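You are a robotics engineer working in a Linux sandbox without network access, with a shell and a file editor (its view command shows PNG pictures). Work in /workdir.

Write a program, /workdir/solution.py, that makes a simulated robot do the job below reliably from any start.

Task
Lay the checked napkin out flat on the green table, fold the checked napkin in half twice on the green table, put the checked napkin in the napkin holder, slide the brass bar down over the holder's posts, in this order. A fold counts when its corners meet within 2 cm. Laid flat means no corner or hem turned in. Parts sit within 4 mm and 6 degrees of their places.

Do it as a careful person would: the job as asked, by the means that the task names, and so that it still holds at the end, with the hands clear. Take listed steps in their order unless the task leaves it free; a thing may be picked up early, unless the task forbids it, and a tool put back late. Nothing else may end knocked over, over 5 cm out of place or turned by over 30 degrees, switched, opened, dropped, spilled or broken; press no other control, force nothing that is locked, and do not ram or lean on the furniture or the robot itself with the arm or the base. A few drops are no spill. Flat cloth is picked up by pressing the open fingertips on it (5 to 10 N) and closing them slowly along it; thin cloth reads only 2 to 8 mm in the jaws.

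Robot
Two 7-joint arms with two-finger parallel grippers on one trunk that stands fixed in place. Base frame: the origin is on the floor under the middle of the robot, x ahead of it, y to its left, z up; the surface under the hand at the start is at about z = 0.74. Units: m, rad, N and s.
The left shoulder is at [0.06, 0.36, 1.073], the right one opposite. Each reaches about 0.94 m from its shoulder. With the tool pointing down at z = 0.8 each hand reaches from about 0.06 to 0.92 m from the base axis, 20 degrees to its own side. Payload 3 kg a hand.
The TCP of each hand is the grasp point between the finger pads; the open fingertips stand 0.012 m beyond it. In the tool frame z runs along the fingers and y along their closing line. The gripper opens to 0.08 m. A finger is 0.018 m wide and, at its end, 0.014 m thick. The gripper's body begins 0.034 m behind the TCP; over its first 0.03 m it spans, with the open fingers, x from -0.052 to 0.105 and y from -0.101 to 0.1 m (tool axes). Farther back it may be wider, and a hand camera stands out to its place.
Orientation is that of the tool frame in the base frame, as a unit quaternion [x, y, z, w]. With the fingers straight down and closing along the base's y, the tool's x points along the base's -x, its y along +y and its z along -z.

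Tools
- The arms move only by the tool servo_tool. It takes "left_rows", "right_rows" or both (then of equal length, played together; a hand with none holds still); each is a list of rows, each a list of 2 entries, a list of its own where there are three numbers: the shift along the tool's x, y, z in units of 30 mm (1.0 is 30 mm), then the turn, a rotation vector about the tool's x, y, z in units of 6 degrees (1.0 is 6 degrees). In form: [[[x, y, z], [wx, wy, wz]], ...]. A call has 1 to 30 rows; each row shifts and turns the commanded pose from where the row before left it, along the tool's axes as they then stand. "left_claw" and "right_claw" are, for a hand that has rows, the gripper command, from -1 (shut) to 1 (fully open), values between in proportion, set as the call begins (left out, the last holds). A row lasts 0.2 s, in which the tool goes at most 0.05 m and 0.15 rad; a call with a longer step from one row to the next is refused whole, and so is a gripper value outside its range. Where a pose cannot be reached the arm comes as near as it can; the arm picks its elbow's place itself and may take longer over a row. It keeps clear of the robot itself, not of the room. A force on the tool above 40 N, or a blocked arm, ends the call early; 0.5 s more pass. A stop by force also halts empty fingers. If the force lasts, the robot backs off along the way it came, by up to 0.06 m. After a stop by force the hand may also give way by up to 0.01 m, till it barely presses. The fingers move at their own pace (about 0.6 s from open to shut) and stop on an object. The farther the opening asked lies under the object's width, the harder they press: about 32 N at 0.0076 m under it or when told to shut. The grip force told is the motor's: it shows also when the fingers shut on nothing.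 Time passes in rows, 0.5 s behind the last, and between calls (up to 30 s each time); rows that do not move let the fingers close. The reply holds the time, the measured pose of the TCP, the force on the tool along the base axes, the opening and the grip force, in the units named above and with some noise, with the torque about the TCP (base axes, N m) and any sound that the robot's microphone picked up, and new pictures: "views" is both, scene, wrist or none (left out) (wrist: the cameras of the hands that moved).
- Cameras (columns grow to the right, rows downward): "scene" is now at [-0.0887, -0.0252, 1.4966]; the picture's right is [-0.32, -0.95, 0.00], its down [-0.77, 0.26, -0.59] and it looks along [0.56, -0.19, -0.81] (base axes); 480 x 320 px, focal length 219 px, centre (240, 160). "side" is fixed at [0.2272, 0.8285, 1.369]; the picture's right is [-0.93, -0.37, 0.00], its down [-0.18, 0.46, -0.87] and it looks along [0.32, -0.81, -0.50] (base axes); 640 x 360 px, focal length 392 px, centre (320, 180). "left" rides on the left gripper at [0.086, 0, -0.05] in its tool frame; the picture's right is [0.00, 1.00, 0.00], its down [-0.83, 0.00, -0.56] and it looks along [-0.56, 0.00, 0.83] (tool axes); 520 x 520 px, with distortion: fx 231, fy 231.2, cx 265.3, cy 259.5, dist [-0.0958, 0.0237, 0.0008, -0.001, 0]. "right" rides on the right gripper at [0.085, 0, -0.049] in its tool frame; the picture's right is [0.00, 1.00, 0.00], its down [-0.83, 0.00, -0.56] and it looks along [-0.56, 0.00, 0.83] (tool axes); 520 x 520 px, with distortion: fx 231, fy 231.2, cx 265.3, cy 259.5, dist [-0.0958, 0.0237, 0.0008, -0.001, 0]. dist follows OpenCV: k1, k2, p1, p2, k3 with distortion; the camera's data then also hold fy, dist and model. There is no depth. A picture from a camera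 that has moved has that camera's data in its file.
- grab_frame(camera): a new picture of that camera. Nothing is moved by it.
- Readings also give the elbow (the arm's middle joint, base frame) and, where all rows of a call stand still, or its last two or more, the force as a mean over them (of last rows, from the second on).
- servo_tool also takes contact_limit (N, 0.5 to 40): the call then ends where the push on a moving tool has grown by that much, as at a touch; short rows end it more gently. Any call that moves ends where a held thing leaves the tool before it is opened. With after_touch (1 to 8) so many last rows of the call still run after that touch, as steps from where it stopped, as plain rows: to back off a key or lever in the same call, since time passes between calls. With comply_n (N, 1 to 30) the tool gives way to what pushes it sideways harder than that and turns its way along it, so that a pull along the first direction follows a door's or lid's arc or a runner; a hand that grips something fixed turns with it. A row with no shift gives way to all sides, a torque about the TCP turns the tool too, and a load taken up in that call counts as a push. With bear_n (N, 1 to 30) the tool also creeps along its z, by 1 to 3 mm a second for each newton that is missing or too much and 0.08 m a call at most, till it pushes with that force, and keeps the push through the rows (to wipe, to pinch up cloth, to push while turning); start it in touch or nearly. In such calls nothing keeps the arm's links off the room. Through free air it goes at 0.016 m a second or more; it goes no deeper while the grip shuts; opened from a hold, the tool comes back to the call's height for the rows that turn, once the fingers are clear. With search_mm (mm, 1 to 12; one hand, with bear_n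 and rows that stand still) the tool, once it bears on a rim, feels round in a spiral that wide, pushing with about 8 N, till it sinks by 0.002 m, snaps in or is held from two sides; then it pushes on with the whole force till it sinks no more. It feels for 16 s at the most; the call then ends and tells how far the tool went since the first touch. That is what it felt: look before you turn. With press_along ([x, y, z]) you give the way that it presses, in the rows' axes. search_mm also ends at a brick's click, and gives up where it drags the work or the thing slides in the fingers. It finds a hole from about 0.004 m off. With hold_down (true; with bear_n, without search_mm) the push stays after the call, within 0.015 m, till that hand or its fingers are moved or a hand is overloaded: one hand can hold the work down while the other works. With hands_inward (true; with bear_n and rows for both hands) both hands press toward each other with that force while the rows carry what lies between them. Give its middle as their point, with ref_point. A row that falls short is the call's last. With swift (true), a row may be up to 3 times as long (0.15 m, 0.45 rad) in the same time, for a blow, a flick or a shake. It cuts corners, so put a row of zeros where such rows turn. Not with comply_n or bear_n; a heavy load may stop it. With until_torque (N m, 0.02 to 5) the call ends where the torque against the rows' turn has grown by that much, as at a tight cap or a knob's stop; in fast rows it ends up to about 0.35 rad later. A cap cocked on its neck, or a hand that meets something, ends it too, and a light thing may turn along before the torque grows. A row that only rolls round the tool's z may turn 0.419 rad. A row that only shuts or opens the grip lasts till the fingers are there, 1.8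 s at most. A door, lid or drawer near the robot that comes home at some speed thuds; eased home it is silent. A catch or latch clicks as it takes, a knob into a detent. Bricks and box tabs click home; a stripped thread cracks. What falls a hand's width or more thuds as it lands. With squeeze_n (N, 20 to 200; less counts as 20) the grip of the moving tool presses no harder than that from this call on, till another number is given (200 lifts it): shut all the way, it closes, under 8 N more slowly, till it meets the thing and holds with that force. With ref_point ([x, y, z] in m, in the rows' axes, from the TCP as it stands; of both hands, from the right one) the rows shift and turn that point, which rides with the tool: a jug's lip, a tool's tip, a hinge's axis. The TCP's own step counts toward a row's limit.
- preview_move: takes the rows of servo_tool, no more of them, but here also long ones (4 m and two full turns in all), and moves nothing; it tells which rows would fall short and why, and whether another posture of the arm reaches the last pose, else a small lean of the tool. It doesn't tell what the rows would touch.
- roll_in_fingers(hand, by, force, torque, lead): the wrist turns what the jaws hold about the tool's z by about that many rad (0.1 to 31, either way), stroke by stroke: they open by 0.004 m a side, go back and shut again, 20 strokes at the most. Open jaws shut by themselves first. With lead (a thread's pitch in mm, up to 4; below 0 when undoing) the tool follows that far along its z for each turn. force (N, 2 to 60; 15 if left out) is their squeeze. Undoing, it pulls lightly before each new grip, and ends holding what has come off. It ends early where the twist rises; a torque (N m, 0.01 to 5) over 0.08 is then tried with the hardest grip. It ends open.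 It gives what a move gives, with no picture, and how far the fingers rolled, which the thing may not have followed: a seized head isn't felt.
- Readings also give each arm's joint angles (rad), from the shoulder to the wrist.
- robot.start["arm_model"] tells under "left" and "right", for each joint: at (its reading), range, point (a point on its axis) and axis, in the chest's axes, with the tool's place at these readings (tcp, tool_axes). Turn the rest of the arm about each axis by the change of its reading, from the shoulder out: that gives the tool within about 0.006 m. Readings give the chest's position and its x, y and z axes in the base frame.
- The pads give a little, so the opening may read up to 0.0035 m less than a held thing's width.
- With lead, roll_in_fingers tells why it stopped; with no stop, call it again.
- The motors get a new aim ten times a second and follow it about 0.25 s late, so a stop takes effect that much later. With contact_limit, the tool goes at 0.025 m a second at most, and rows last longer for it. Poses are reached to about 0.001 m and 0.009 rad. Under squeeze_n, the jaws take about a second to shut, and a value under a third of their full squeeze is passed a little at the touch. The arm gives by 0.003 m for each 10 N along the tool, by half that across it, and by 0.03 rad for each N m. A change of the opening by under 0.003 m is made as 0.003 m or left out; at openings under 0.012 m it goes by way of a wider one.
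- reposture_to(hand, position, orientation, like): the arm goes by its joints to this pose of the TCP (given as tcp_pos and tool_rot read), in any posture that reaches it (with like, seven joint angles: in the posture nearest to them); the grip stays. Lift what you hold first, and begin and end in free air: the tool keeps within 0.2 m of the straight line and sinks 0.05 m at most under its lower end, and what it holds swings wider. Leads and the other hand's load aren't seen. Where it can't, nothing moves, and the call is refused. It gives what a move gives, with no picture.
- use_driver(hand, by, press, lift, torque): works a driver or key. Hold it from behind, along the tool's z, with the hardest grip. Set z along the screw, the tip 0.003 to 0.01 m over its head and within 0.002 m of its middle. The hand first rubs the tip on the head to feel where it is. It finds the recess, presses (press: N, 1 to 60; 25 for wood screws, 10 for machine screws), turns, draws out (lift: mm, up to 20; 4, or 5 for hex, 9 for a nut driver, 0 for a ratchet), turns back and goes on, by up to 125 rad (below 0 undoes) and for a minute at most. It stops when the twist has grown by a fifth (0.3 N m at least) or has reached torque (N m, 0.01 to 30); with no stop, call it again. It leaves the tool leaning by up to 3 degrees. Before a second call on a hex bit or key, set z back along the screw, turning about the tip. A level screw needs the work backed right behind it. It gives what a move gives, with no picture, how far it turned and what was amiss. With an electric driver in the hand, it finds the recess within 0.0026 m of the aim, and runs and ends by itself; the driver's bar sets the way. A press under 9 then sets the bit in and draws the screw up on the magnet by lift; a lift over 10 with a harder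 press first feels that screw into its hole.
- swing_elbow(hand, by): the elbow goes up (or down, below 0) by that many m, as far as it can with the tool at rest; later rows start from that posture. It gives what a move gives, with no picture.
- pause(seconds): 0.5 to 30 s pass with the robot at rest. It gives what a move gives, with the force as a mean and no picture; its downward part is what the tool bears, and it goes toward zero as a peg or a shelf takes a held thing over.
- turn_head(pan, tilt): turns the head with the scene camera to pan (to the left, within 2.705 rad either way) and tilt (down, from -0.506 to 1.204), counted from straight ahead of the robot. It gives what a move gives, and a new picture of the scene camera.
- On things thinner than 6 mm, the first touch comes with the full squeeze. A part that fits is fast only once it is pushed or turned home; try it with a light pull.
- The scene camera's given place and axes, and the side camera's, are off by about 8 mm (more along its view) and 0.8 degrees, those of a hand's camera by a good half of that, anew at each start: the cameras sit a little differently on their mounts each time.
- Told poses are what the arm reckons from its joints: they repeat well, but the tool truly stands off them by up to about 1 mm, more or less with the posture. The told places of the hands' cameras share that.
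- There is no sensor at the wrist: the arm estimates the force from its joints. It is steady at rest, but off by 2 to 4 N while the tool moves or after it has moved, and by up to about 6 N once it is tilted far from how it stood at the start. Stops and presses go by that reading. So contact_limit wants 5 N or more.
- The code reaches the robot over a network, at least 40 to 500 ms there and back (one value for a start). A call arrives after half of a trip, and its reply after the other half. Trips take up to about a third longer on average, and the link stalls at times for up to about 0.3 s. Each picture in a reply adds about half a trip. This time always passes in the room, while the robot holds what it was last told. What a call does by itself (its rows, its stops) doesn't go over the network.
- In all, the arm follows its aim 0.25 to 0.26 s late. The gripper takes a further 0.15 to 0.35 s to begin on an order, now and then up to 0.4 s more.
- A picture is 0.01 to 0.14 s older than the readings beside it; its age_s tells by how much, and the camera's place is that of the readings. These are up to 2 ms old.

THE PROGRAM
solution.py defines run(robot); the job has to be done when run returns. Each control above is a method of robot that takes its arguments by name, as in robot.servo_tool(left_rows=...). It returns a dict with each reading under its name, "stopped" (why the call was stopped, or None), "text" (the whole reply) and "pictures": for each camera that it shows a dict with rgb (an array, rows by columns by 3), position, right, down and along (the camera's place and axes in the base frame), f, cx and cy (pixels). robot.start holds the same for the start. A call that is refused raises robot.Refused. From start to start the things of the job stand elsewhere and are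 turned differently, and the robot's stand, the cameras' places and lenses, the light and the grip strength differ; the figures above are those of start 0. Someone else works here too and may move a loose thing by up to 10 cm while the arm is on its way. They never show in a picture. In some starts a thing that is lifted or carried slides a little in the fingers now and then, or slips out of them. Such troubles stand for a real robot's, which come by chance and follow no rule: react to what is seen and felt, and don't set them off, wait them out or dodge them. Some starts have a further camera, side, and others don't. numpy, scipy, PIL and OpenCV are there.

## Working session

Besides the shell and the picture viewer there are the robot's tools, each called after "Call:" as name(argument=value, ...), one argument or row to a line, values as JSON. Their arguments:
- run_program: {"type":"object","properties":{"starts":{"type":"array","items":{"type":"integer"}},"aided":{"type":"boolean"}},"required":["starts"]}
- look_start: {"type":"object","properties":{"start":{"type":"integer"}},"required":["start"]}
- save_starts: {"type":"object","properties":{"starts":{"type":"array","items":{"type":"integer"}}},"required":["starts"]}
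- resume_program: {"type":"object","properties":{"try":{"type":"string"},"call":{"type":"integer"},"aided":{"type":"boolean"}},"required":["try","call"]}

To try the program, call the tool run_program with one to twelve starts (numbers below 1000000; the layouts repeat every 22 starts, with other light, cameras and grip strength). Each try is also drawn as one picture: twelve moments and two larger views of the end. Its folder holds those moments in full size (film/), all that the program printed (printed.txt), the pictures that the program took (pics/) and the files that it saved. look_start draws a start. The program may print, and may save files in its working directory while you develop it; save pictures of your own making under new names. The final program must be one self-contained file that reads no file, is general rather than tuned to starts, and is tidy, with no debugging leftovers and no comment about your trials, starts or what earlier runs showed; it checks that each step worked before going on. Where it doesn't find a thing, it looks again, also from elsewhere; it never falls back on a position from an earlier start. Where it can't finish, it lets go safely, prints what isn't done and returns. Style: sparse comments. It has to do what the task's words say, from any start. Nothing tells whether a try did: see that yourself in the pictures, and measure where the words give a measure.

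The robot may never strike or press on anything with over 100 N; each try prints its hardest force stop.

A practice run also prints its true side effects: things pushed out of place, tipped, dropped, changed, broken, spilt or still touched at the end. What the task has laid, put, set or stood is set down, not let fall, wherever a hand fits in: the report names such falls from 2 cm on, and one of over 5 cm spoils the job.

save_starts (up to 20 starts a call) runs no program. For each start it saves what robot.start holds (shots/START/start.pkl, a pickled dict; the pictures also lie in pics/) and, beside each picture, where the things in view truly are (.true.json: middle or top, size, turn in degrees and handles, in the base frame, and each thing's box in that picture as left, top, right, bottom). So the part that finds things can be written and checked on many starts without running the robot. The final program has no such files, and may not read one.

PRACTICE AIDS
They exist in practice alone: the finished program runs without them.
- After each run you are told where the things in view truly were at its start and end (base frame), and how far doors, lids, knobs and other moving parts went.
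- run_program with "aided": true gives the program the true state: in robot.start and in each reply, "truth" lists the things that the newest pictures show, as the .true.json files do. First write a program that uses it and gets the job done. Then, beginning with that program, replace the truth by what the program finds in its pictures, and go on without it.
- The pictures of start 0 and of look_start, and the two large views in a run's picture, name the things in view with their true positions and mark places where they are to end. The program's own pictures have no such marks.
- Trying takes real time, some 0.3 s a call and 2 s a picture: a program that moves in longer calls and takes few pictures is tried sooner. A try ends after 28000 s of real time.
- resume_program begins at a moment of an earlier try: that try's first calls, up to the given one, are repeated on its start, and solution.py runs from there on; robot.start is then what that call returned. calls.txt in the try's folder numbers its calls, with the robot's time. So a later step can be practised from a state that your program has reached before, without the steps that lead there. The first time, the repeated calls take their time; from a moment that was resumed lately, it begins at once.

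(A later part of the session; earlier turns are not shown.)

```bash
cd /workdir && cat mk.sh && wc -l src/*.py && cat src/base.py src/vis.py src/shape.py src/hands.py
```

```text
cd /workdir; cat src/base.py src/vis.py src/shape.py src/hands.py src/xlib.py src/job.py $(for n in "$@"; do echo src/$n.py; done) > solution.py; python3 -m py_compile solution.py; date
  134 src/base.py
   21 src/e1.py
   27 src/e2.py
   44 src/e3.py
   36 src/e4.py
    2 src/e5.py
    8 src/e6.py
   24 src/e7.py
   38 src/hands.py
  330 src/job.py
  105 src/shape.py
  110 src/vis.py
   46 src/xlib.py
  925 total
import numpy as np
import cv2
from scipy import ndimage, optimize
from scipy.spatial.transform import Rotation as Rot

HANDS = ("left", "right")
SHOULDER = {"left": np.array([0.06, 0.36]), "right": np.array([0.06, -0.36])}
WRIST_MIDDLE = {"left": -45.0, "right": 45.0}
DOWN = Rot.from_quat([0, 1, 0, 0])
UP = np.array([0, 0, 1.0])


def unit(v):
    return np.asarray(v, float) / max(np.linalg.norm(v), 1e-9)


def norm(v):
    return float(np.linalg.norm(v))


def heading(v):
    return float(np.degrees(np.arctan2(v[1], v[0])))


def towards(degrees):
    return np.array([np.cos(np.radians(degrees)), np.sin(np.radians(degrees))])


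def wrap(degrees, period=360):
    return (degrees + period / 2) % period - period / 2


def xyz(xy, z):
    return np.array([xy[0], xy[1], z], float)


def tool(yaw=0.0, lean=(0, 0)):
    """Fingers down and turned by yaw, then their tips leant along the level vector lean (degrees)."""
    return Rot.from_rotvec([lean[1], -lean[0], 0], degrees=True) * Rot.from_euler("z", yaw, degrees=True) * DOWN


def yaw_lean(rot):
    z = rot.apply(UP)
    lean = unit(z[:2]) * np.degrees(np.arccos(np.clip(-z[2], -1, 1)))
    upright = Rot.from_rotvec([-lean[1], lean[0], 0], degrees=True) * rot
    return heading(-upright.apply([1, 0, 0])), lean


def wrist_yaw(hand, xy, yaw):
    """The value of yaw, modulo 360, that lies within the last joint's travel at this place."""
    middle = heading(xy[:2] - SHOULDER[hand]) + WRIST_MIDDLE[hand]
    return middle + wrap(yaw - middle)


class Bot:
    def __init__(self, robot):
        self.robot = robot
        self.s = dict(robot.start)
        self.mount = {hand: np.zeros(3) for hand in HANDS}

    def call(self, name, **args):
        reply = getattr(self.robot, name)(**args)
        self.s.update(reply)
        return reply

    def pos(self, hand):
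        return np.array(self.s[hand + "_tcp_pos"], float)

    def rot(self, hand):
        return Rot.from_quat(self.s[hand + "_tool_rot"])

    def gap(self, hand):
        return self.s[hand + "_finger_gap"]

    def force(self, hand):
        return np.array(self.s[hand + "_contact_force"], float)

    def rows(self, hand, poses):
        p, r = self.pos(hand), self.rot(hand)
        rows = []
        for q, s in poses:
            shift, turn = r.inv().apply(q - p), (r.inv() * s).as_rotvec()
            shift, turn = shift * min(1, 0.0495 / max(norm(shift), 1e-9)), turn * min(1, 0.148 / max(norm(turn), 1e-9))
            rows.append([(shift / 0.03).tolist(), (turn / np.radians(6)).tolist()])
            p, r = p + r.apply(shift), r * Rot.from_rotvec(turn)
        return rows

    def move(self, goals, step=0.045, turn=8.0, **args):
        """Takes each hand through its list of (position, rotation), where None keeps what was; tells if all arrived."""
        legs = {}
        for hand, way in goals.items():
            p, r = self.pos(hand), self.rot(hand)
            legs[hand] = []
            for q, s in way if isinstance(way, list) else [way]:
                q, s = p if q is None else np.array(q, float), r if s is None else s
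                (yaw0, lean0), (yaw1, lean1) = yaw_lean(r), yaw_lean(s)
                spin = wrist_yaw(hand, q, yaw1) - wrist_yaw(hand, p, yaw0)
                legs[hand].append((np.r_[p, yaw0, lean0], np.r_[q - p, spin, lean1 - lean0]))
                p, r = q, s
        paths = {hand: [] for hand in goals}
        for leg in zip(*legs.values()):
            n = int(np.ceil(max(max(norm(d[:3]) / step, norm(d[3:]) / turn, 1) for _, d in leg)))
            for hand, (a, d) in zip(goals, leg):
                paths[hand] += [(v[:3], tool(v[3], v[4:])) for v in a + np.outer(np.arange(1, n + 1) / n, d)]
        for i in range(0, len(paths[hand]), 30):
            reply = self.call("servo_tool", **{h + "_rows": self.rows(h, p[i:i + 30]) for h, p in paths.items()}, **args)
            if reply["stopped"] or any(norm(self.pos(h) - p[i:i + 30][-1][0]) > 0.015 for h, p in paths.items()):
                return False
        return True

    def reposture(self, hand, p, rot):
        """Goes to this pose by the joints, with the elbow up."""
        out, sense = heading(p[:2] - SHOULDER[hand]), 1 if hand == "right" else -1
        like = np.radians([sense * out, 0, 0, 115, 0, 65, sense * (out - wrist_yaw(hand, p, yaw_lean(rot)[0]))])
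        try:
            self.call("reposture_to", hand=hand, position=list(p), orientation=rot.as_quat().tolist(), like=like.tolist())
        except self.robot.Refused:
            return False
        return True

    def still(self, hands, n=1, **args):
        return self.call("servo_tool", **{h + "_rows": [[[0, 0, 0], [0, 0, 0]]] * n for h in hands}, **args)

    def view(self, camera):
        pic = self.call("grab_frame", camera=camera)["pictures"][camera]
        if camera in HANDS:
            view = View(pic, self.pos(camera), self.rot(camera), self.gap(camera))
            view.p += self.rot(camera).apply(self.mount[camera])
            return view
        return View(pic)


def claws(hands, opening):
    return {hand + "_claw": float(np.clip(opening / 0.04 - 1, -1, 1)) for hand in hands}


class View:
    """A picture with its camera's place; 'blind' marks the pixels that the own gripper hides."""

    def __init__(self, pic, tcp=None, rot=None, gap=0.08):
        self.rgb = np.ascontiguousarray(pic["rgb"])
        self.p = np.array(pic["position"], float)
        self.R = Rot.from_matrix(np.array([pic["right"], pic["down"], pic["along"]], float).T).as_matrix()
        self.K = np.array([[pic["f"], 0, pic["cx"]], [0, pic.get("fy", pic["f"]), pic["cy"]], [0, 0, 1.0]])
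        self.dist = np.array(pic.get("dist", np.zeros(5)), float)
        self.blind = np.zeros(self.rgb.shape[:2], np.uint8)
        if tcp is not None:
            g = gap / 2
            parts = [[(x, s * y, z) for x in (-0.016, 0.016) for y, z in shape] for s in (-1, 1) for shape in (
                [(g - 0.008, 0.018), (g + 0.02, 0.018), (g - 0.008, -0.02), (g + 0.028, -0.02)],
                [(g - 0.002, -0.01), (g + 0.026, -0.005), (g + 0.005, -0.05), (g + 0.05, -0.05)])]
            for part in parts:
                uv = self.project(tcp + rot.apply(part))[0]
                cv2.fillConvexPoly(self.blind, cv2.convexHull(uv.round().astype(np.int32)), 1)
            self.blind[int(self.project(tcp + rot.apply([0.02, 0, -0.025]))[0][1]):] = 1

    def project(self, points):
        c = (np.asarray(points) - self.p) @ self.R
        z = np.maximum(c[..., 2], 1e-4)
        x, y = c[..., 0] / z, c[..., 1] / z
        r2 = np.minimum(x * x + y * y, 4.0)
        k1, k2, p1, p2, k3 = self.dist
        k = 1 + r2 * (k1 + r2 * (k2 + r2 * k3))
        u = x * k + 2 * p1 * x * y + p2 * (r2 + 2 * x * x)
        v = y * k + 2 * p2 * x * y + p1 * (r2 + 2 * y * y)
        uv = np.stack([self.K[0, 0] * u + self.K[0, 2], self.K[1, 1] * v + self.K[1, 2]], -1)
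        return np.clip(uv, -2000, 2000), (c[..., 2] > 0.005) & (r2 < 4.0)

    def rays(self, uv):
        xy = cv2.undistortPointsIter(np.reshape(uv, (-1, 1, 2)).astype(float), self.K, self.dist, None, None,
                                     (cv2.TERM_CRITERIA_COUNT, 20, 0))[:, 0]
        d = np.c_[xy, np.ones(len(xy))] @ self.R.T
        return d / np.linalg.norm(d, axis=1, keepdims=True)

    def sample(self, points):
        uv, ahead = self.project(points)
        uv = uv.astype(np.float32)
        rgb = cv2.remap(self.rgb.astype(np.float32), uv, None, cv2.INTER_LINEAR)
        blind = cv2.remap(self.blind, uv, None, cv2.INTER_NEAREST, borderMode=cv2.BORDER_CONSTANT, borderValue=1)
        return rgb, ahead & (blind == 0)


class Grid:
    """A level raster; rows run along x and columns along y."""

    def __init__(self, centre, size, res):
        self.res = res
        self.shape = tuple(int(s / res) for s in np.broadcast_to(size, 2))
        self.origin = np.array(centre[:2], float) - res * (np.array(self.shape) - 1) / 2
        self.xy = self.origin + res * np.stack(np.indices(self.shape), -1)

    def at(self, z):
        return np.dstack([self.xy, np.full(self.shape, z)])

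    def world(self, col_row):
        return self.origin + self.res * np.asarray(col_row, float)[..., ::-1]

    def pixel(self, xy):
        return ((np.asarray(xy)[..., :2] - self.origin) / self.res)[..., ::-1]


def disc(radius):
    return cv2.getStructuringElement(cv2.MORPH_ELLIPSE, (2 * int(radius) + 1,) * 2)


def grow(mask, radius):
    return cv2.dilate(mask.astype(np.uint8), disc(radius)) > 0


def shrink(mask, radius):
    return cv2.erode(mask.astype(np.uint8), disc(radius)) > 0


def hues(rgb):
    rgb = np.asarray(rgb, np.float32) + 3
    return np.log(rgb[..., 0] / rgb[..., 1]), np.log(rgb[..., 2] / rgb[..., 1])


def table_hue(view):
    red, blue = hues(cv2.blur(view.rgb, (5, 5)))
    green = (red < -0.06) & (blue < -0.02) & (view.blind == 0) & (view.rgb[..., 1] > 30)
    if green.sum() < 500:
        return -0.18, -0.25
    return np.median(red[green]), np.median(blue[green])


def cloth_mask(view, grid, z):
    """The napkin's silhouette on a level raster, and the cells of the raster that the view covers."""
    rgb, seen = view.sample(grid.at(z))
    red0, blue0 = table_hue(view)
    red, blue = hues(cv2.GaussianBlur(rgb, (0, 0), 0.0008 / grid.res))
    red, blue = red - red0, blue - blue0
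    checks = seen & (red > 0.65) & (blue > 0.1 - 0.2 * red) & (rgb[..., 0] > 30)
    checks = grow(shrink(checks, 0.002 / grid.res + 0.5), 0.002 / grid.res + 0.5)
    wood = cv2.blur(blue, (5, 5)) < -0.12 - 0.1 * red
    near = grow(checks, 0.03 / grid.res)
    body = shrink(grow(checks, 0.02 / grid.res), 0.02 / grid.res)
    mask = seen & near & ((red > 0.14) | (body & (rgb[..., 0] > 245))) & (body | ~wood)
    mask = shrink(grow(shrink(mask, 1), 4), 3)
    labels, n = ndimage.label(mask)
    if not (checks & mask).any():
        return np.zeros_like(mask), seen
    best = np.argmax(np.bincount(labels[checks & mask]))
    return ndimage.binary_fill_holes(labels == best), seen


SIDE = 0.33
BITE = 0.06


class Outline:
    """The napkin's silhouette as a closed line (anticlockwise, 2 mm steps), with the run of its checks."""

    def __init__(self, view, centre, z, size=(0.7, 0.9)):
        self.grid = grid = Grid(centre, size, 0.0015)
        self.mask, seen = cloth_mask(view, grid, z)
        self.area = self.mask.sum() * grid.res ** 2
        self.found = self.area > 0.002
        if not self.found:
            return
        seen[[0, -1]] = seen[:, [0, -1]] = False
        self.whole = not (grow(self.mask, 2) & ~seen).any()
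        self.centre = grid.xy[self.mask].mean(0)
        self.rgb = view.sample(grid.at(z))[0]
        line = max(cv2.findContours(self.mask.astype(np.uint8), cv2.RETR_EXTERNAL, cv2.CHAIN_APPROX_NONE)[0], key=len)
        line = ndimage.gaussian_filter1d(grid.world(line[:, 0]), 1.0, axis=0, mode="wrap")
        if cross(line, np.roll(line, -1, 0)).sum() < 0:
            line = line[::-1]
        line = np.vstack([line, line[:1]])
        run = np.r_[0, np.cumsum(np.linalg.norm(np.diff(line, axis=0), axis=1))]
        self.line = np.stack([np.interp(np.arange(0, run[-1], 0.002), run, c) for c in line.T], 1)
        self.depth = (ndimage.distance_transform_edt(self.mask) - ndimage.distance_transform_edt(~self.mask)) * grid.res
        self.stripes = np.sqrt(np.maximum(hues(self.rgb)[0] - table_hue(view)[0] - 0.15, 0))
        xx, xy, yy = (ndimage.gaussian_filter(self.stripes, 2, order=order) for order in ((2, 0), (1, 1), (0, 2)))
        weave = (xx - yy + 2j * xy) ** 2 * (self.depth > 0.007)
        self.weave = ndimage.gaussian_filter(weave, 7) / (ndimage.gaussian_filter(np.abs(weave), 7) + 1e-12)

    def read(self, image, xy):
        col, row = np.moveaxis(self.grid.pixel(xy), -1, 0)
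        return ndimage.map_coordinates(image, [np.atleast_1d(row), np.atleast_1d(col)], order=1)

    def askew(self, xy, direction):
        """The angle between a direction and the checks at these places, in degrees."""
        return abs(wrap(np.degrees(np.angle(self.read(self.weave, xy).mean())) / 4 - heading(direction), 90))

    def tips(self):
        """The convex vertices; 'score' tells how much each looks like one of the napkin's own corners."""
        line, n = self.line, len(self.line)
        back, ahead = np.roll(line, 11, 0) - line, np.roll(line, -11, 0) - line
        angle = np.degrees(np.arctan2(cross(ahead, back), (ahead * back).sum(1))) % 360
        tips = []
        for i in np.flatnonzero((angle <= ndimage.minimum_filter1d(angle, 19, mode="wrap")) & (angle < 158)):
            arms = [line[(i + s * np.arange(3, 19)) % n] for s in (1, -1)]
            (p, a, bend_a), (q, b, bend_b) = fit_line(arms[0]), fit_line(arms[1])
            opening = np.degrees(np.arctan2(cross(a, b), a @ b)) % 360
            at = p + a * cross(q - p, b) / cross(a, b) if 40 < opening < 140 else line[i]
            blunt = norm(at - line[i])
            at = at if blunt < 0.008 else line[i]
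            inward = towards(heading(a) + opening / 2)
            skew = np.hypot(self.askew(at + 0.025 * a + 0.012 * inward, a), self.askew(at + 0.025 * b + 0.012 * inward, b))
            cost = ((opening - 90) / 20) ** 2 + (skew / 20) ** 2 + (blunt / 0.009) ** 2 + ((bend_a + bend_b) / 0.005) ** 2
            tips.append(dict(at=at, index=i, ahead=a, back=b, inward=inward, opening=opening, score=np.exp(-cost)))
        return tips

    def hem_length(self, tip, sense):
        """How far the outline runs straight from this tip, ahead (1) or back (-1)."""
        points = self.line[(tip["index"] + sense * np.arange(4, len(self.line) // 2)) % len(self.line)]
        for n in range(10, len(points), 3):
            if abs(cross(points[:n] - points[0], unit(points[n] - points[0]))).max() > 0.007:
                break
        return norm(points[n] - tip["at"]) - 0.01

    def hems(self, tips):
        """Pairs of tips that a whole hem seems to join, each with a measure of doubt."""
        n = len(self.line)
        for a in tips:
            for b in tips:
                arc = self.line[(a["index"] + np.arange((b["index"] - a["index"]) % n)) % n]
                span, along = norm(b["at"] - a["at"]), unit(b["at"] - a["at"])
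                if not (0.25 < span < SIDE + 0.03 and 0.002 * len(arc) < 1.15 * span):
                    continue
                bow = abs(cross(arc - a["at"], along)).max()
                inside = arc[15:-15] + 0.015 * towards(heading(along) + 90)
                skew = np.mean([self.askew(part, along) for part in np.array_split(inside, 5)])
                yield a, b, (bow / 0.025) ** 2 + (skew / 12) ** 2 + ((SIDE - span) / 0.05) ** 2 - (a["score"] + b["score"]) / 2

    def bite(self, target, closing):
        """The place near the target where both open fingertips stand well on the cloth."""
        shifts = np.mgrid[-0.04:0.041:0.002, -0.04:0.041:0.002].reshape(2, -1).T
        cost = np.linalg.norm(shifts, axis=1)
        for side in (-1, 1):
            cost += 1.5 * np.maximum(0.008 - self.read(self.depth, target + shifts + side * (BITE / 2 + 0.005) * towards(closing)), 0)
        return target + shifts[cost.argmin()]

    def box(self):
        """The corners of the smallest rectangle round the outline, anticlockwise."""
        corners = cv2.boxPoints(cv2.minAreaRect((self.line * 1000).astype(np.float32))).astype(float) / 1000
        return corners if cross(corners[1] - corners[0], corners[2] - corners[1]) > 0 else corners[::-1]


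def cross(a, b):
    return a[..., 0] * b[..., 1] - a[..., 1] * b[..., 0]


def fit_line(points):
    middle = points.mean(0)
    along = np.linalg.svd(points - middle, full_matrices=False)[2][0]
    along = along if along @ (points[-1] - points[0]) > 0 else -along
    return middle, along, np.std(cross(points - middle, along))


def reach_lean(hand, p):
    """How far the fingers must lean outward (or, below 0, inward) for the wrist to stay within the arm's span."""
    r = norm(p[:2] - SHOULDER[hand])
    for degrees in sorted(range(-30, 51), key=abs):
        s, c = np.sin(np.radians(degrees)), np.cos(np.radians(degrees))
        if 0.245 < np.hypot(r - 0.207 * s - 0.088 * c, p[2] + 0.207 * c - 0.088 * s - 1.073) < 0.688:
            return degrees
    return None


def comfortable(hand, p, yaw):
    """The yaw nearest to this one that leaves the last joint some room at p."""
    middle = heading(p[:2] - SHOULDER[hand]) + WRIST_MIDDLE[hand]
    return middle + float(np.clip(wrap(yaw - middle), -138, 138))


def either_way(hand, p, closing):
    """Of the two yaws that close the jaws along this heading, the one that is easier on the wrist."""
    middle = heading(p[:2] - SHOULDER[hand]) + WRIST_MIDDLE[hand]
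    return middle + wrap(closing - 90 - middle, 180)


def stance(hand, p, yaw):
    """The rotation at p with this yaw, leaning about the closing line as far as the reach asks for."""
    out = unit(p[:2] - SHOULDER[hand])
    lean = reach_lean(hand, p)
    share = out @ towards(yaw)
    if abs(share) < 0.6:
        return tool(yaw, out * (45 if lean is None else lean))
    return tool(yaw, towards(yaw) * np.clip((45 if lean is None else lean) / share, -45, 45))


def tip_at(xy, z, rot):
    """The TCP's place when the middle of the fingertips' lowest edge is at this place."""
    along, side = rot.apply(UP), rot.apply([1, 0, 0])
    return xyz(xy, z) - 0.012 * along + UP * 0.009 * abs(side[2])
```

```bash
cd /workdir && cat src/job.py src/xlib.py src/e6.py
```

```text
class Failed(Exception):
    pass


class Job:
    def __init__(self, robot):
        self.bot = Bot(robot)
        self.table_z = 0.74
        self.missed = []

    def find_layout(self):
        board = np.array(thing(self.bot, 'slim maple board')['centre'])
        self.holder = board[:2] + [0.037, 0]
        self.front = board[0] - 0.19
        self.end = board[1] - 0.86
        self.angle = 20.0
        self.near = self.holder + [0.135, -0.2] - SIDE * towards(self.angle)
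        self.last_seen = np.array(thing(self.bot, 'checked napkin')['centre'])[:2]

    def travel(self, goals, height=0.13, **args):
        """Up, across and down to the goals."""
        ways = {}
        for hand, (p, rot) in goals.items():
            here = self.bot.pos(hand)
            top = self.table_z + height
            ways[hand] = [(xyz(here, max(here[2], top)), None), (xyz(p, max(p[2], top)), rot), (p, rot)]
        return self.bot.move(ways, **args)

    def go(self, hand, p, rot, **args):
        """Takes an empty hand to a pose in free air, and untwists the arm where that is needed."""
        arrived = self.travel({hand: (p, rot)}, **args)
        if not arrived or abs(self.bot.s[hand + "_joint angles"][2]) > 0.6:
            log('REPOSTURE', hand, arrived)
            arrived = self.bot.reposture(hand, p, rot) or arrived
        return arrived

    def park_left(self):
        p = xyz(self.holder + [-0.03, 0.1], self.table_z + 0.27)
        if norm(self.bot.pos("left") - p) > 0.01:
            self.go("left", p, tool(-100), left_claw=1)

    def look(self, xy, height=0.38, yaw=0.0, tilt=0.0):
        rot = tool(yaw, (tilt - 16) * towards(yaw))
        self.go("right", xyz(xy, self.table_z + height) - rot.apply([0.086, 0, -0.05]), rot, right_claw=1)
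        return self.bot.view("right")

    def overhead(self, xy, most=0.66):
        """The place nearest to xy over which the right camera can stand."""
        out = xy - SHOULDER["right"]
        return SHOULDER["right"] + unit(out) * np.clip(norm(out), 0.34, most)

    def calibrate(self, xy):
        """Finds how the right camera sits off its told place, from two views turned by half a turn against each other."""
        bot, grid, plans = self.bot, Grid(xy, 0.3, 0.001), []
        for turn in (180, 0):
            yaw = heading(xy - SHOULDER["right"]) - 45 + turn
            rgb = self.look(xy, yaw=yaw).sample(grid.at(self.table_z))[0]
            plans.append(hues(cv2.GaussianBlur(rgb, (0, 0), 1))[0])
        match = cv2.matchTemplate(plans[0], plans[1][40:-40, 40:-40], cv2.TM_CCOEFF_NORMED)
        shift = (np.array(np.unravel_index(match.argmax(), match.shape)) - 40) * grid.res / 2
        if match.max() > 0.7:
            bot.mount["right"] += bot.rot("right").inv().apply(xyz(shift, 0))
        log('CAL', match.max(), bot.mount["right"])

    def survey(self):
        self.park_left()
        for height in (0.38, 0.42, 0.5):
            xy = self.overhead(self.last_seen)
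            shape = Outline(self.look(xy, height), xy, self.table_z + 0.002)
            if shape.found:
                self.last_seen = shape.centre
                if shape.whole:
                    break
        corners(self.bot)
        return shape

    def clear_of_holder(self, p, rot):
        points = [xyz(self.holder + [x, y], self.table_z + z) for x, y, z in
                  [(0, s * 0.119, h) for s in (-1, 1) for h in (0.05, 0.08)]
                  + [(x, s * 0.125, 0.04) for s in (-1, 1) for x in np.linspace(-0.113, 0.113, 7)]]
        x, y, z = rot.inv().apply(points - p).T
        body = (z < -0.026) & (((abs(x) < 0.06) & (abs(y) < 0.11)) | ((x > 0) & (x < 0.12) & (abs(y) < 0.045)))
        fingers = (abs(x) < 0.02) & (abs(y) < 0.06)
        return not (body | fingers).any()

    def grip(self, hand, xy, yaw):
        """The fingertips' place and the rotation for a pinch on the table, or None if the hand can't get there."""
        p = xyz(xy, self.table_z + 0.012)
        lean = reach_lean(hand, p)
        if lean is None or lean > 24 or xy[0] < self.front + 0.02:
            return None
        rot = stance(hand, p, yaw)
        if abs(rot.apply([0, 1, 0])[2]) > 0.03 or not self.clear_of_holder(p, rot):
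            return None
        return np.array(xy), rot

    def single_grip(self, shape, target, closing):
        xy = shape.bite(target, closing)
        yaw = either_way("right", xy, closing)
        return self.grip("right", xy, yaw) or self.grip("right", xy, comfortable("right", xy, yaw + 180))

    def pinch(self, grips, opening=BITE, press=8):
        bot = self.bot
        ways = {}
        for hand, (xy, rot) in grips.items():
            low = tip_at(xy, self.table_z + 0.06, rot)
            ways[hand] = (low, stance(hand, low, yaw_lean(rot)[0]))
        held = self.travel(ways, **claws(grips, opening))
        if held:
            bot.move({hand: (tip_at(xy, self.table_z + 0.004, rot), rot) for hand, (xy, rot) in grips.items()}, step=0.015)
            for _ in range(3):
                bot.still(grips, 4, bear_n=press)
                if all(bot.force(hand)[2] > press - 3 for hand in grips):
                    break
            st(bot, 'bear'); snap(bot, grips, 'bear')
            for _ in range(4):
                if not bot.still(grips, 1, bear_n=press, **claws(grips, 0))["stopped"] and all(bot.gap(hand) < 0.012 for hand in grips):
                    break
                log('   again')
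            st(bot, 'shut')
            bot.move({hand: (bot.pos(hand) + 0.03 * UP, None) for hand in grips}, step=0.01); st(bot, 'lift')
        empty = [xy for hand, (xy, _) in grips.items() if not (held and self.holds(hand))]
        if empty:
            self.missed += empty; snap(bot, grips, 'miss')
            if held:
                bot.move({hand: (tip_at(xy, self.table_z + 0.004, rot), rot) for hand, (xy, rot) in grips.items()}, step=0.01)
            self.let_go(list(grips))
        return not empty

    def holds(self, hand):
        return self.bot.gap(hand) > 0.0008

    def let_go(self, hands, opening=0.07, away=(0, 0), smooth=False):
        """Opens the jaws and lifts them off; with 'smooth' they stay on the cloth at first and draw the pleat out."""
        bot = self.bot
        away = xyz(away, 0)
        snap(bot, hands, 'down')
        if smooth:
            bot.still(hands, 3, bear_n=4)
            bot.move({hand: (bot.pos(hand) + 0.04 * away, None) for hand in hands}, step=0.007, bear_n=4, **claws(hands, opening)); st(bot, 'smooth')
            away = 0 * away
        else:
            bot.still(hands, 1, **claws(hands, opening))
        bot.move({hand: [(bot.pos(hand) + 0.015 * away + 0.01 * UP, None), (bot.pos(hand) + 0.03 * away + 0.05 * UP, None)]
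                  for hand in hands}, step=0.02, **claws(hands, opening))
        snap(bot, hands, 'free')
        if len(hands) == 2:
            bot.move({"left": (bot.pos("left") + [0.04, 0.06, 0.07], None), "right": (bot.pos("right") + [0.02, -0.03, 0.07], None)})

    def doubt(self, xy):
        return sum(norm(xy - other) < 0.015 for other in self.missed)

    def trail(self, grip):
        """Lifts the napkin by one tip and lays it down with its lowest corner trailing toward the left hand."""
        bot = self.bot
        way = towards(-65)
        tail = self.holder + [-0.1, -0.235]
        if not self.pinch({"right": grip}):
            return
        rot = tool(25)
        bot.move({"right": [(bot.pos("right") + 0.2 * UP, None), (xyz(tail - 0.12 * way, self.table_z + 0.47), rot)]})
        bot.move({"right": [(xyz(tail + s * way, self.table_z + z), rot)
                            for s, z in ((0.01, 0.37), (0.26, 0.09), (0.35, 0.03), (0.39, 0.017))]}, step=0.035); st(bot, 'trail')
        self.let_go(["right"], away=way)
        self.last_seen = tail + 0.2 * way

    def pairs(self, shape, tips):
        """Ways to hold the napkin in two hands: by the ends of a hem, or else slantwise across it."""
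        found = []
        for a, b, doubt in shape.hems(tips):
            along = unit(b["at"] - a["at"])
            inward = towards(heading(along) + 90)
            if doubt < (4 if shape.area > 0.75 * SIDE ** 2 else 2):
                found.append(dict(cost=doubt, hem=True, inward=inward,
                                  ends=[a["at"] + 0.022 * along + 0.043 * inward, b["at"] - 0.022 * along + 0.043 * inward]))
        for tip in tips:
            far = max(shape.line, key=lambda p: norm(p - tip["at"]))
            if tip["score"] < 0.25 or norm(far - tip["at"]) < 0.33:
                continue
            for sense, hem, other in ((1, tip["ahead"], tip["back"]), (-1, tip["back"], tip["ahead"])):
                along = np.clip(shape.hem_length(tip, sense) - 0.04, 0.03, 0.1)
                first = tip["at"] + along * hem + 0.03 * other
                cost = 4 - 15 * along - tip["score"] + abs(wrap(heading(far - tip["at"]) - heading(tip["inward"]))) / 20
                found.append(dict(cost=cost, hem=False, ends=[first, far + 0.03 * unit(first - far)]))
        for pair in found:
            pair["ends"].sort(key=lambda xy: -xy @ towards(self.angle + 80))
            chord = pair["ends"][1] - pair["ends"][0]
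            pair["body"] = np.sign(cross(chord, pair["inward"])) if pair["hem"] else -1
            pair["grips"] = self.double_grip(shape, pair["ends"], pair["body"])
            pair["cost"] += sum(self.doubt(grip[0]) if grip else 0.4 for grip in pair["grips"].values())
        return sorted(found, key=lambda pair: pair["cost"])

    def double_grip(self, shape, ends, body, slack=(0, 15, -15, 30, -30)):
        """Grips at both ends that close across the line between them, with the cameras facing apart where they can."""
        chord = heading(ends[1] - ends[0])
        grips = dict.fromkeys(HANDS)
        if not -140 < chord < -30:
            return grips
        for hand, end, yaws in zip(HANDS, ends, ((chord, chord - 180), (chord + 180, chord))):
            if hand == "left" and body < 0:
                yaws = yaws[::-1]
            for yaw in (comfortable(hand, end, yaw + off) for off in slack for yaw in yaws):
                if not grips[hand] and abs(wrap(yaw - chord, 180)) < max(slack) + 5 and self.grip(hand, end, yaw):
                    grips[hand] = self.grip(hand, shape.bite(end, yaw + 90) if shape else end, yaw)
        return grips

    def lay(self, end, body, length, stretch=0.0):
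        """Hangs what both hands hold and lays it down, the left hand coming to 'end' with the cloth trailing toward 'body'."""
        bot = self.bot
        chord = bot.pos("right")[:2] - bot.pos("left")[:2]
        w = towards(self.angle - 90)
        ways = {hand: [(bot.pos(hand) + 0.4 * length * UP, None)] for hand in HANDS}
        for s, z in ((length + 0.09, length + 0.02), (length - 0.01, length - 0.06), (0.35 * length, 0.2 * length), (0.04, 0.022), (0.0, 0.004)):
            for hand, side in zip(HANDS, (0, norm(chord) + stretch)):
                xy = end + s * body + side * w
                p = xyz(xy, self.table_z + z + 0.012)
                yaw = yaw_lean(bot.rot(hand))[0] + heading(w) - heading(chord)
                yaw = comfortable(hand, p, yaw)
                rot = stance(hand, p, yaw)
                if hand == "left" and p[0] < 0.42 and z > 0.1:
                    rot = tool(yaw, 35 * w)
                ways[hand].append((tip_at(xy, self.table_z + z, rot), rot))
        hung = bot.move({hand: way[:2] for hand, way in ways.items()}); st(bot, 'hang'); scene(bot)
        laid = bot.move({hand: way[2:] for hand, way in ways.items()}, step=0.03); st(bot, 'laid')
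        return hung and laid

    def spread(self, pair):
        """Lifts the napkin with both hands and lays it down again, trailing on the side where it lay before."""
        if not self.pinch(pair["grips"]):
            return
        u, w = towards(self.angle), towards(self.angle - 90)
        body = pair["body"] * u
        length = 0.29 if pair["hem"] else 0.25
        end = self.near + (0.05 if pair["body"] > 0 else length + 0.01) * u + (0.02 if pair["hem"] else 0.05) * w
        self.lay(end, body, length)
        self.let_go(HANDS, away=-body, smooth=pair["hem"])
        self.last_seen = self.near + SIDE / 2 * (u + w)

    def fetch(self, shape, pair):
        """Draws the napkin over the table by one end of the pair until both hands can reach the pair."""
        bot = self.bot
        for s in np.arange(0.04, 0.3, 0.02):
            for xy, other in (pair["ends"], pair["ends"][::-1]):
                out, axle = heading(xy - shape.centre), xy + 1.33 * (shape.centre - xy)
                for turn in (0, -20, 20, -40, 40, -60, 60, -80, 80):
                    goal = xy + s * towards(out + turn)
                    follower = goal + norm(other - xy) * towards(heading(other - xy) + heading(goal - axle) - out)
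                    if not (goal[1] < self.holder[1] - 0.23 and goal[0] > self.front + 0.08 and -120 < heading(follower - goal) < -45
                            and reach_lean("left", xyz(goal + [0.015, -0.015], self.table_z + 0.012)) == 0
                            and all(self.double_grip(None, [goal, follower], pair["body"]).values())):
                        continue
                    grip = self.single_grip(shape, xy, heading(other - xy) + 90)
                    if not grip or self.doubt(grip[0]):
                        continue
                    if self.pinch({"right": grip}):
                        rot = tool(comfortable("right", goal, yaw_lean(grip[1])[0] + wrap(heading(goal - axle) - out)))
                        bot.move({"right": [(tip_at(goal, self.table_z + z, rot), rot) for z in (0.015, 0.004)]}, step=0.02)
                        self.let_go(["right"], away=unit(goal - axle), smooth=True)
                        self.last_seen = shape.centre + goal - xy
                    return True
        return False

    def is_flat(self, shape, tips):
        box = shape.box()
        sides = np.linalg.norm(box - np.roll(box, 1, 0), axis=1)
        sharp = [min(norm(t["at"] - corner) for t in tips if t["score"] > 0.3) for corner in box] if max(t["score"] for t in tips) > 0.3 else [1]
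        log('flat?', sides, np.array(sharp), shape.area / (sides[0] * sides[1]))
        return abs(sides - SIDE).max() < 0.02 and max(sharp) < 0.018 and shape.area > 0.94 * sides[0] * sides[1]

    def flatten(self, tries=7):
        for attempt in range(tries + 1):
            shape = self.survey()
            tips = shape.tips()
            log('SURVEY', attempt, 'area %.3f' % (shape.area / SIDE ** 2), [(t['at'], round(t['score'], 2)) for t in tips if t['score'] > .1])
            if self.is_flat(shape, tips) or attempt == tries:
                draw(shape, tips, 'end')
                return shape if self.is_flat(shape, tips) else None
            for pair in self.pairs(shape, tips):
                log('pair', {k: v for k, v in pair.items() if k not in ('grips', 'inward')}, [bool(g) for g in pair['grips'].values()])
                if pair["cost"] > 4:
                    continue
                if all(pair["grips"].values()):
                    draw(shape, tips, 'hem' if pair['hem'] else 'slant', [g[0] for g in pair['grips'].values()])
                    self.spread(pair)
                    break
                if self.fetch(shape, pair):
                    draw(shape, tips, 'fetch', pair['ends'])
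                    break
            else:
                options = []
                for tip in tips:
                    grip = self.single_grip(shape, tip["at"] + 0.045 * tip["inward"], heading(tip["inward"]))
                    if grip:
                        options.append((tip["score"] + 3 * norm(tip["at"] - shape.centre) - 0.5 * self.doubt(grip[0]), grip))
                grip = max(options, key=lambda option: option[0])[1]
                draw(shape, tips, 'trail', [grip[0]])
                self.trail(grip)

    def fold_once(self, shape):
        """Pinches the napkin up along its middle line, so that the halves hang together, and lays them down."""
        box = shape.box()
        middles = (box + np.roll(box, 1, 0)) / 2
        u, w = towards(self.angle), towards(self.angle - 90)
        first = np.argmin(middles @ w)
        left, right = middles[first], middles[first - 2]
        along = unit(right - left)
        grips = self.double_grip(shape, [left + 0.025 * along, right - 0.025 * along], 1, slack=(0,))
        if not all(grips.values()) or not self.pinch(grips):
            return False
        self.lay(self.near + 0.1 * u + 0.025 * w, u, 0.15)
        self.let_go(HANDS, opening=0.03, away=-u)
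        self.last_seen = self.near + 0.16 * u + SIDE / 2 * w
        return True

    def fold_again(self, shape):
        bot = self.bot
        box = shape.box()
        along = max(box[1] - box[0], box[2] - box[1], key=norm)
        way = unit(along) * np.sign(along[1])
        xy, rot = self.grip("right", box.mean(0), either_way("right", box.mean(0), heading(way)))
        if not self.pinch({"right": (xy, rot)}):
            return False
        bot.move({"right": [(xyz(xy, self.table_z + 0.23), rot), (xyz(xy + 0.08 * way, self.table_z + 0.23), rot)]}, step=0.03); st(bot, 'hang'); scene(bot)
        bot.move({"right": [(xyz(xy + (s - 0.15) * way, self.table_z + 0.012 + z), rot)
                            for s, z in ((0.21, 0.16), (0.06, 0.035), (0.04, 0.025), (0, 0.006))]}, step=0.03); st(bot, 'laid')
        self.let_go(["right"], opening=0.03, away=-way)
        self.last_seen = xy - 0.09 * way
        return True

import time
np.set_printoptions(precision=3,suppress=True,linewidth=250,legacy='1.25')
T0=time.time()
LOG=open('log.txt','w')
def log(*a):
    print(*a,file=LOG,flush=True)
TRUTH={}
def thing(b,name):
    for t in b.s.get('truth',[]): TRUTH[t['name']]=t
    return TRUTH.get(name)
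def st(b,tag):
    log(tag,'t%.0f'%b.s['t'],*[f"| {h[0]} {b.pos(h)} Fz{b.force(h)[2]} g{b.gap(h)} {b.s[h+'_grip_force']} q3,7={b.s[h+'_joint angles'][2]:.1f},{b.s[h+'_joint angles'][6]:.1f}" for h in HANDS])
def corners(b):
    l=[t for t in b.s.get('truth',[]) if t['name']=='checked napkin']
    if l:
        n=l[0]; log('     K call',NCALL[0],'real %.0f'%(time.time()-T0),n['own_corners'],n['lies_open'],'top',n['top_z'],{k:v for k,v in n.items() if k not in('name','centre','corners','top_z','own_corners','lies_open','box')} or '')
        return np.array(n['own_corners'])
_call=Bot.call
NCALL=[0]
def _logged(self,name,**a):
    r=_call(self,name,**a); NCALL[0]+=1
    extra=[l for l in r['text'].split('\n') if not l.startswith(('t:','left_','right_','chest','head','left joints allow','right joints allow','stops so far'))]
    if extra and name!='grab_frame': log('   !!',NCALL[0],name,r['t'],' / '.join(extra)[:300])
    return r
Bot.call=_logged
NPIC=[0]
def draw(o,tips=(),tag='',extra=()):
    im=o.rgb.astype(np.uint8).copy()
    for t in tips:
        c=tuple(o.grid.pixel(t['at']).round().astype(int).tolist())
        cv2.circle(im,c,4,(0,0,255) if t['score']>.3 else (255,255,0),1); cv2.putText(im,'%.0f'%(100*t['score']),(c[0]+5,c[1]),0,.6,(0,0,0),2)
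    for p in extra: cv2.drawMarker(im,tuple(o.grid.pixel(p).round().astype(int).tolist()),(0,255,255),0,9,1)
    r,c=o.grid.pixel(o.centre)[::-1]
    im=cv2.getRectSubPix(im,(380,380),(float(c),float(r)))
    cv2.imwrite('d%02d_%s.png'%(NPIC[0],tag),im[:,:,::-1]); NPIC[0]+=1
SNAP=[0,True]
def snap(b,hands,tag):
    if not SNAP[1]: return
    for h in hands:
        v=b.view(h); u=v.project(b.pos(h))[0]
        im=cv2.getRectSubPix(v.rgb,(300,300),(float(u[0]),float(u[1]-40)))
        cv2.imwrite('s%03d_%d%s_%s.png'%(SNAP[0],NPIC[0]-1,h[0],tag),im[:,:,::-1]); SNAP[0]+=1
def scene(b):
    if SNAP[1]:
        cv2.imwrite('h%03d_%d.png'%(SNAP[0],NPIC[0]-1),b.view('scene').rgb[:,:,::-1]); SNAP[0]+=1
def run(robot):
    j=Job(robot); j.find_layout(); j.park_left()
    j.calibrate(j.overhead(j.last_seen,.58))
    sh=j.flatten(6)
    if sh and j.fold_once(sh):
        sh=j.survey(); draw(sh,sh.tips(),'fold1')
        if j.fold_again(sh):
            sh=j.survey(); draw(sh,sh.tips(),'fold2')
```

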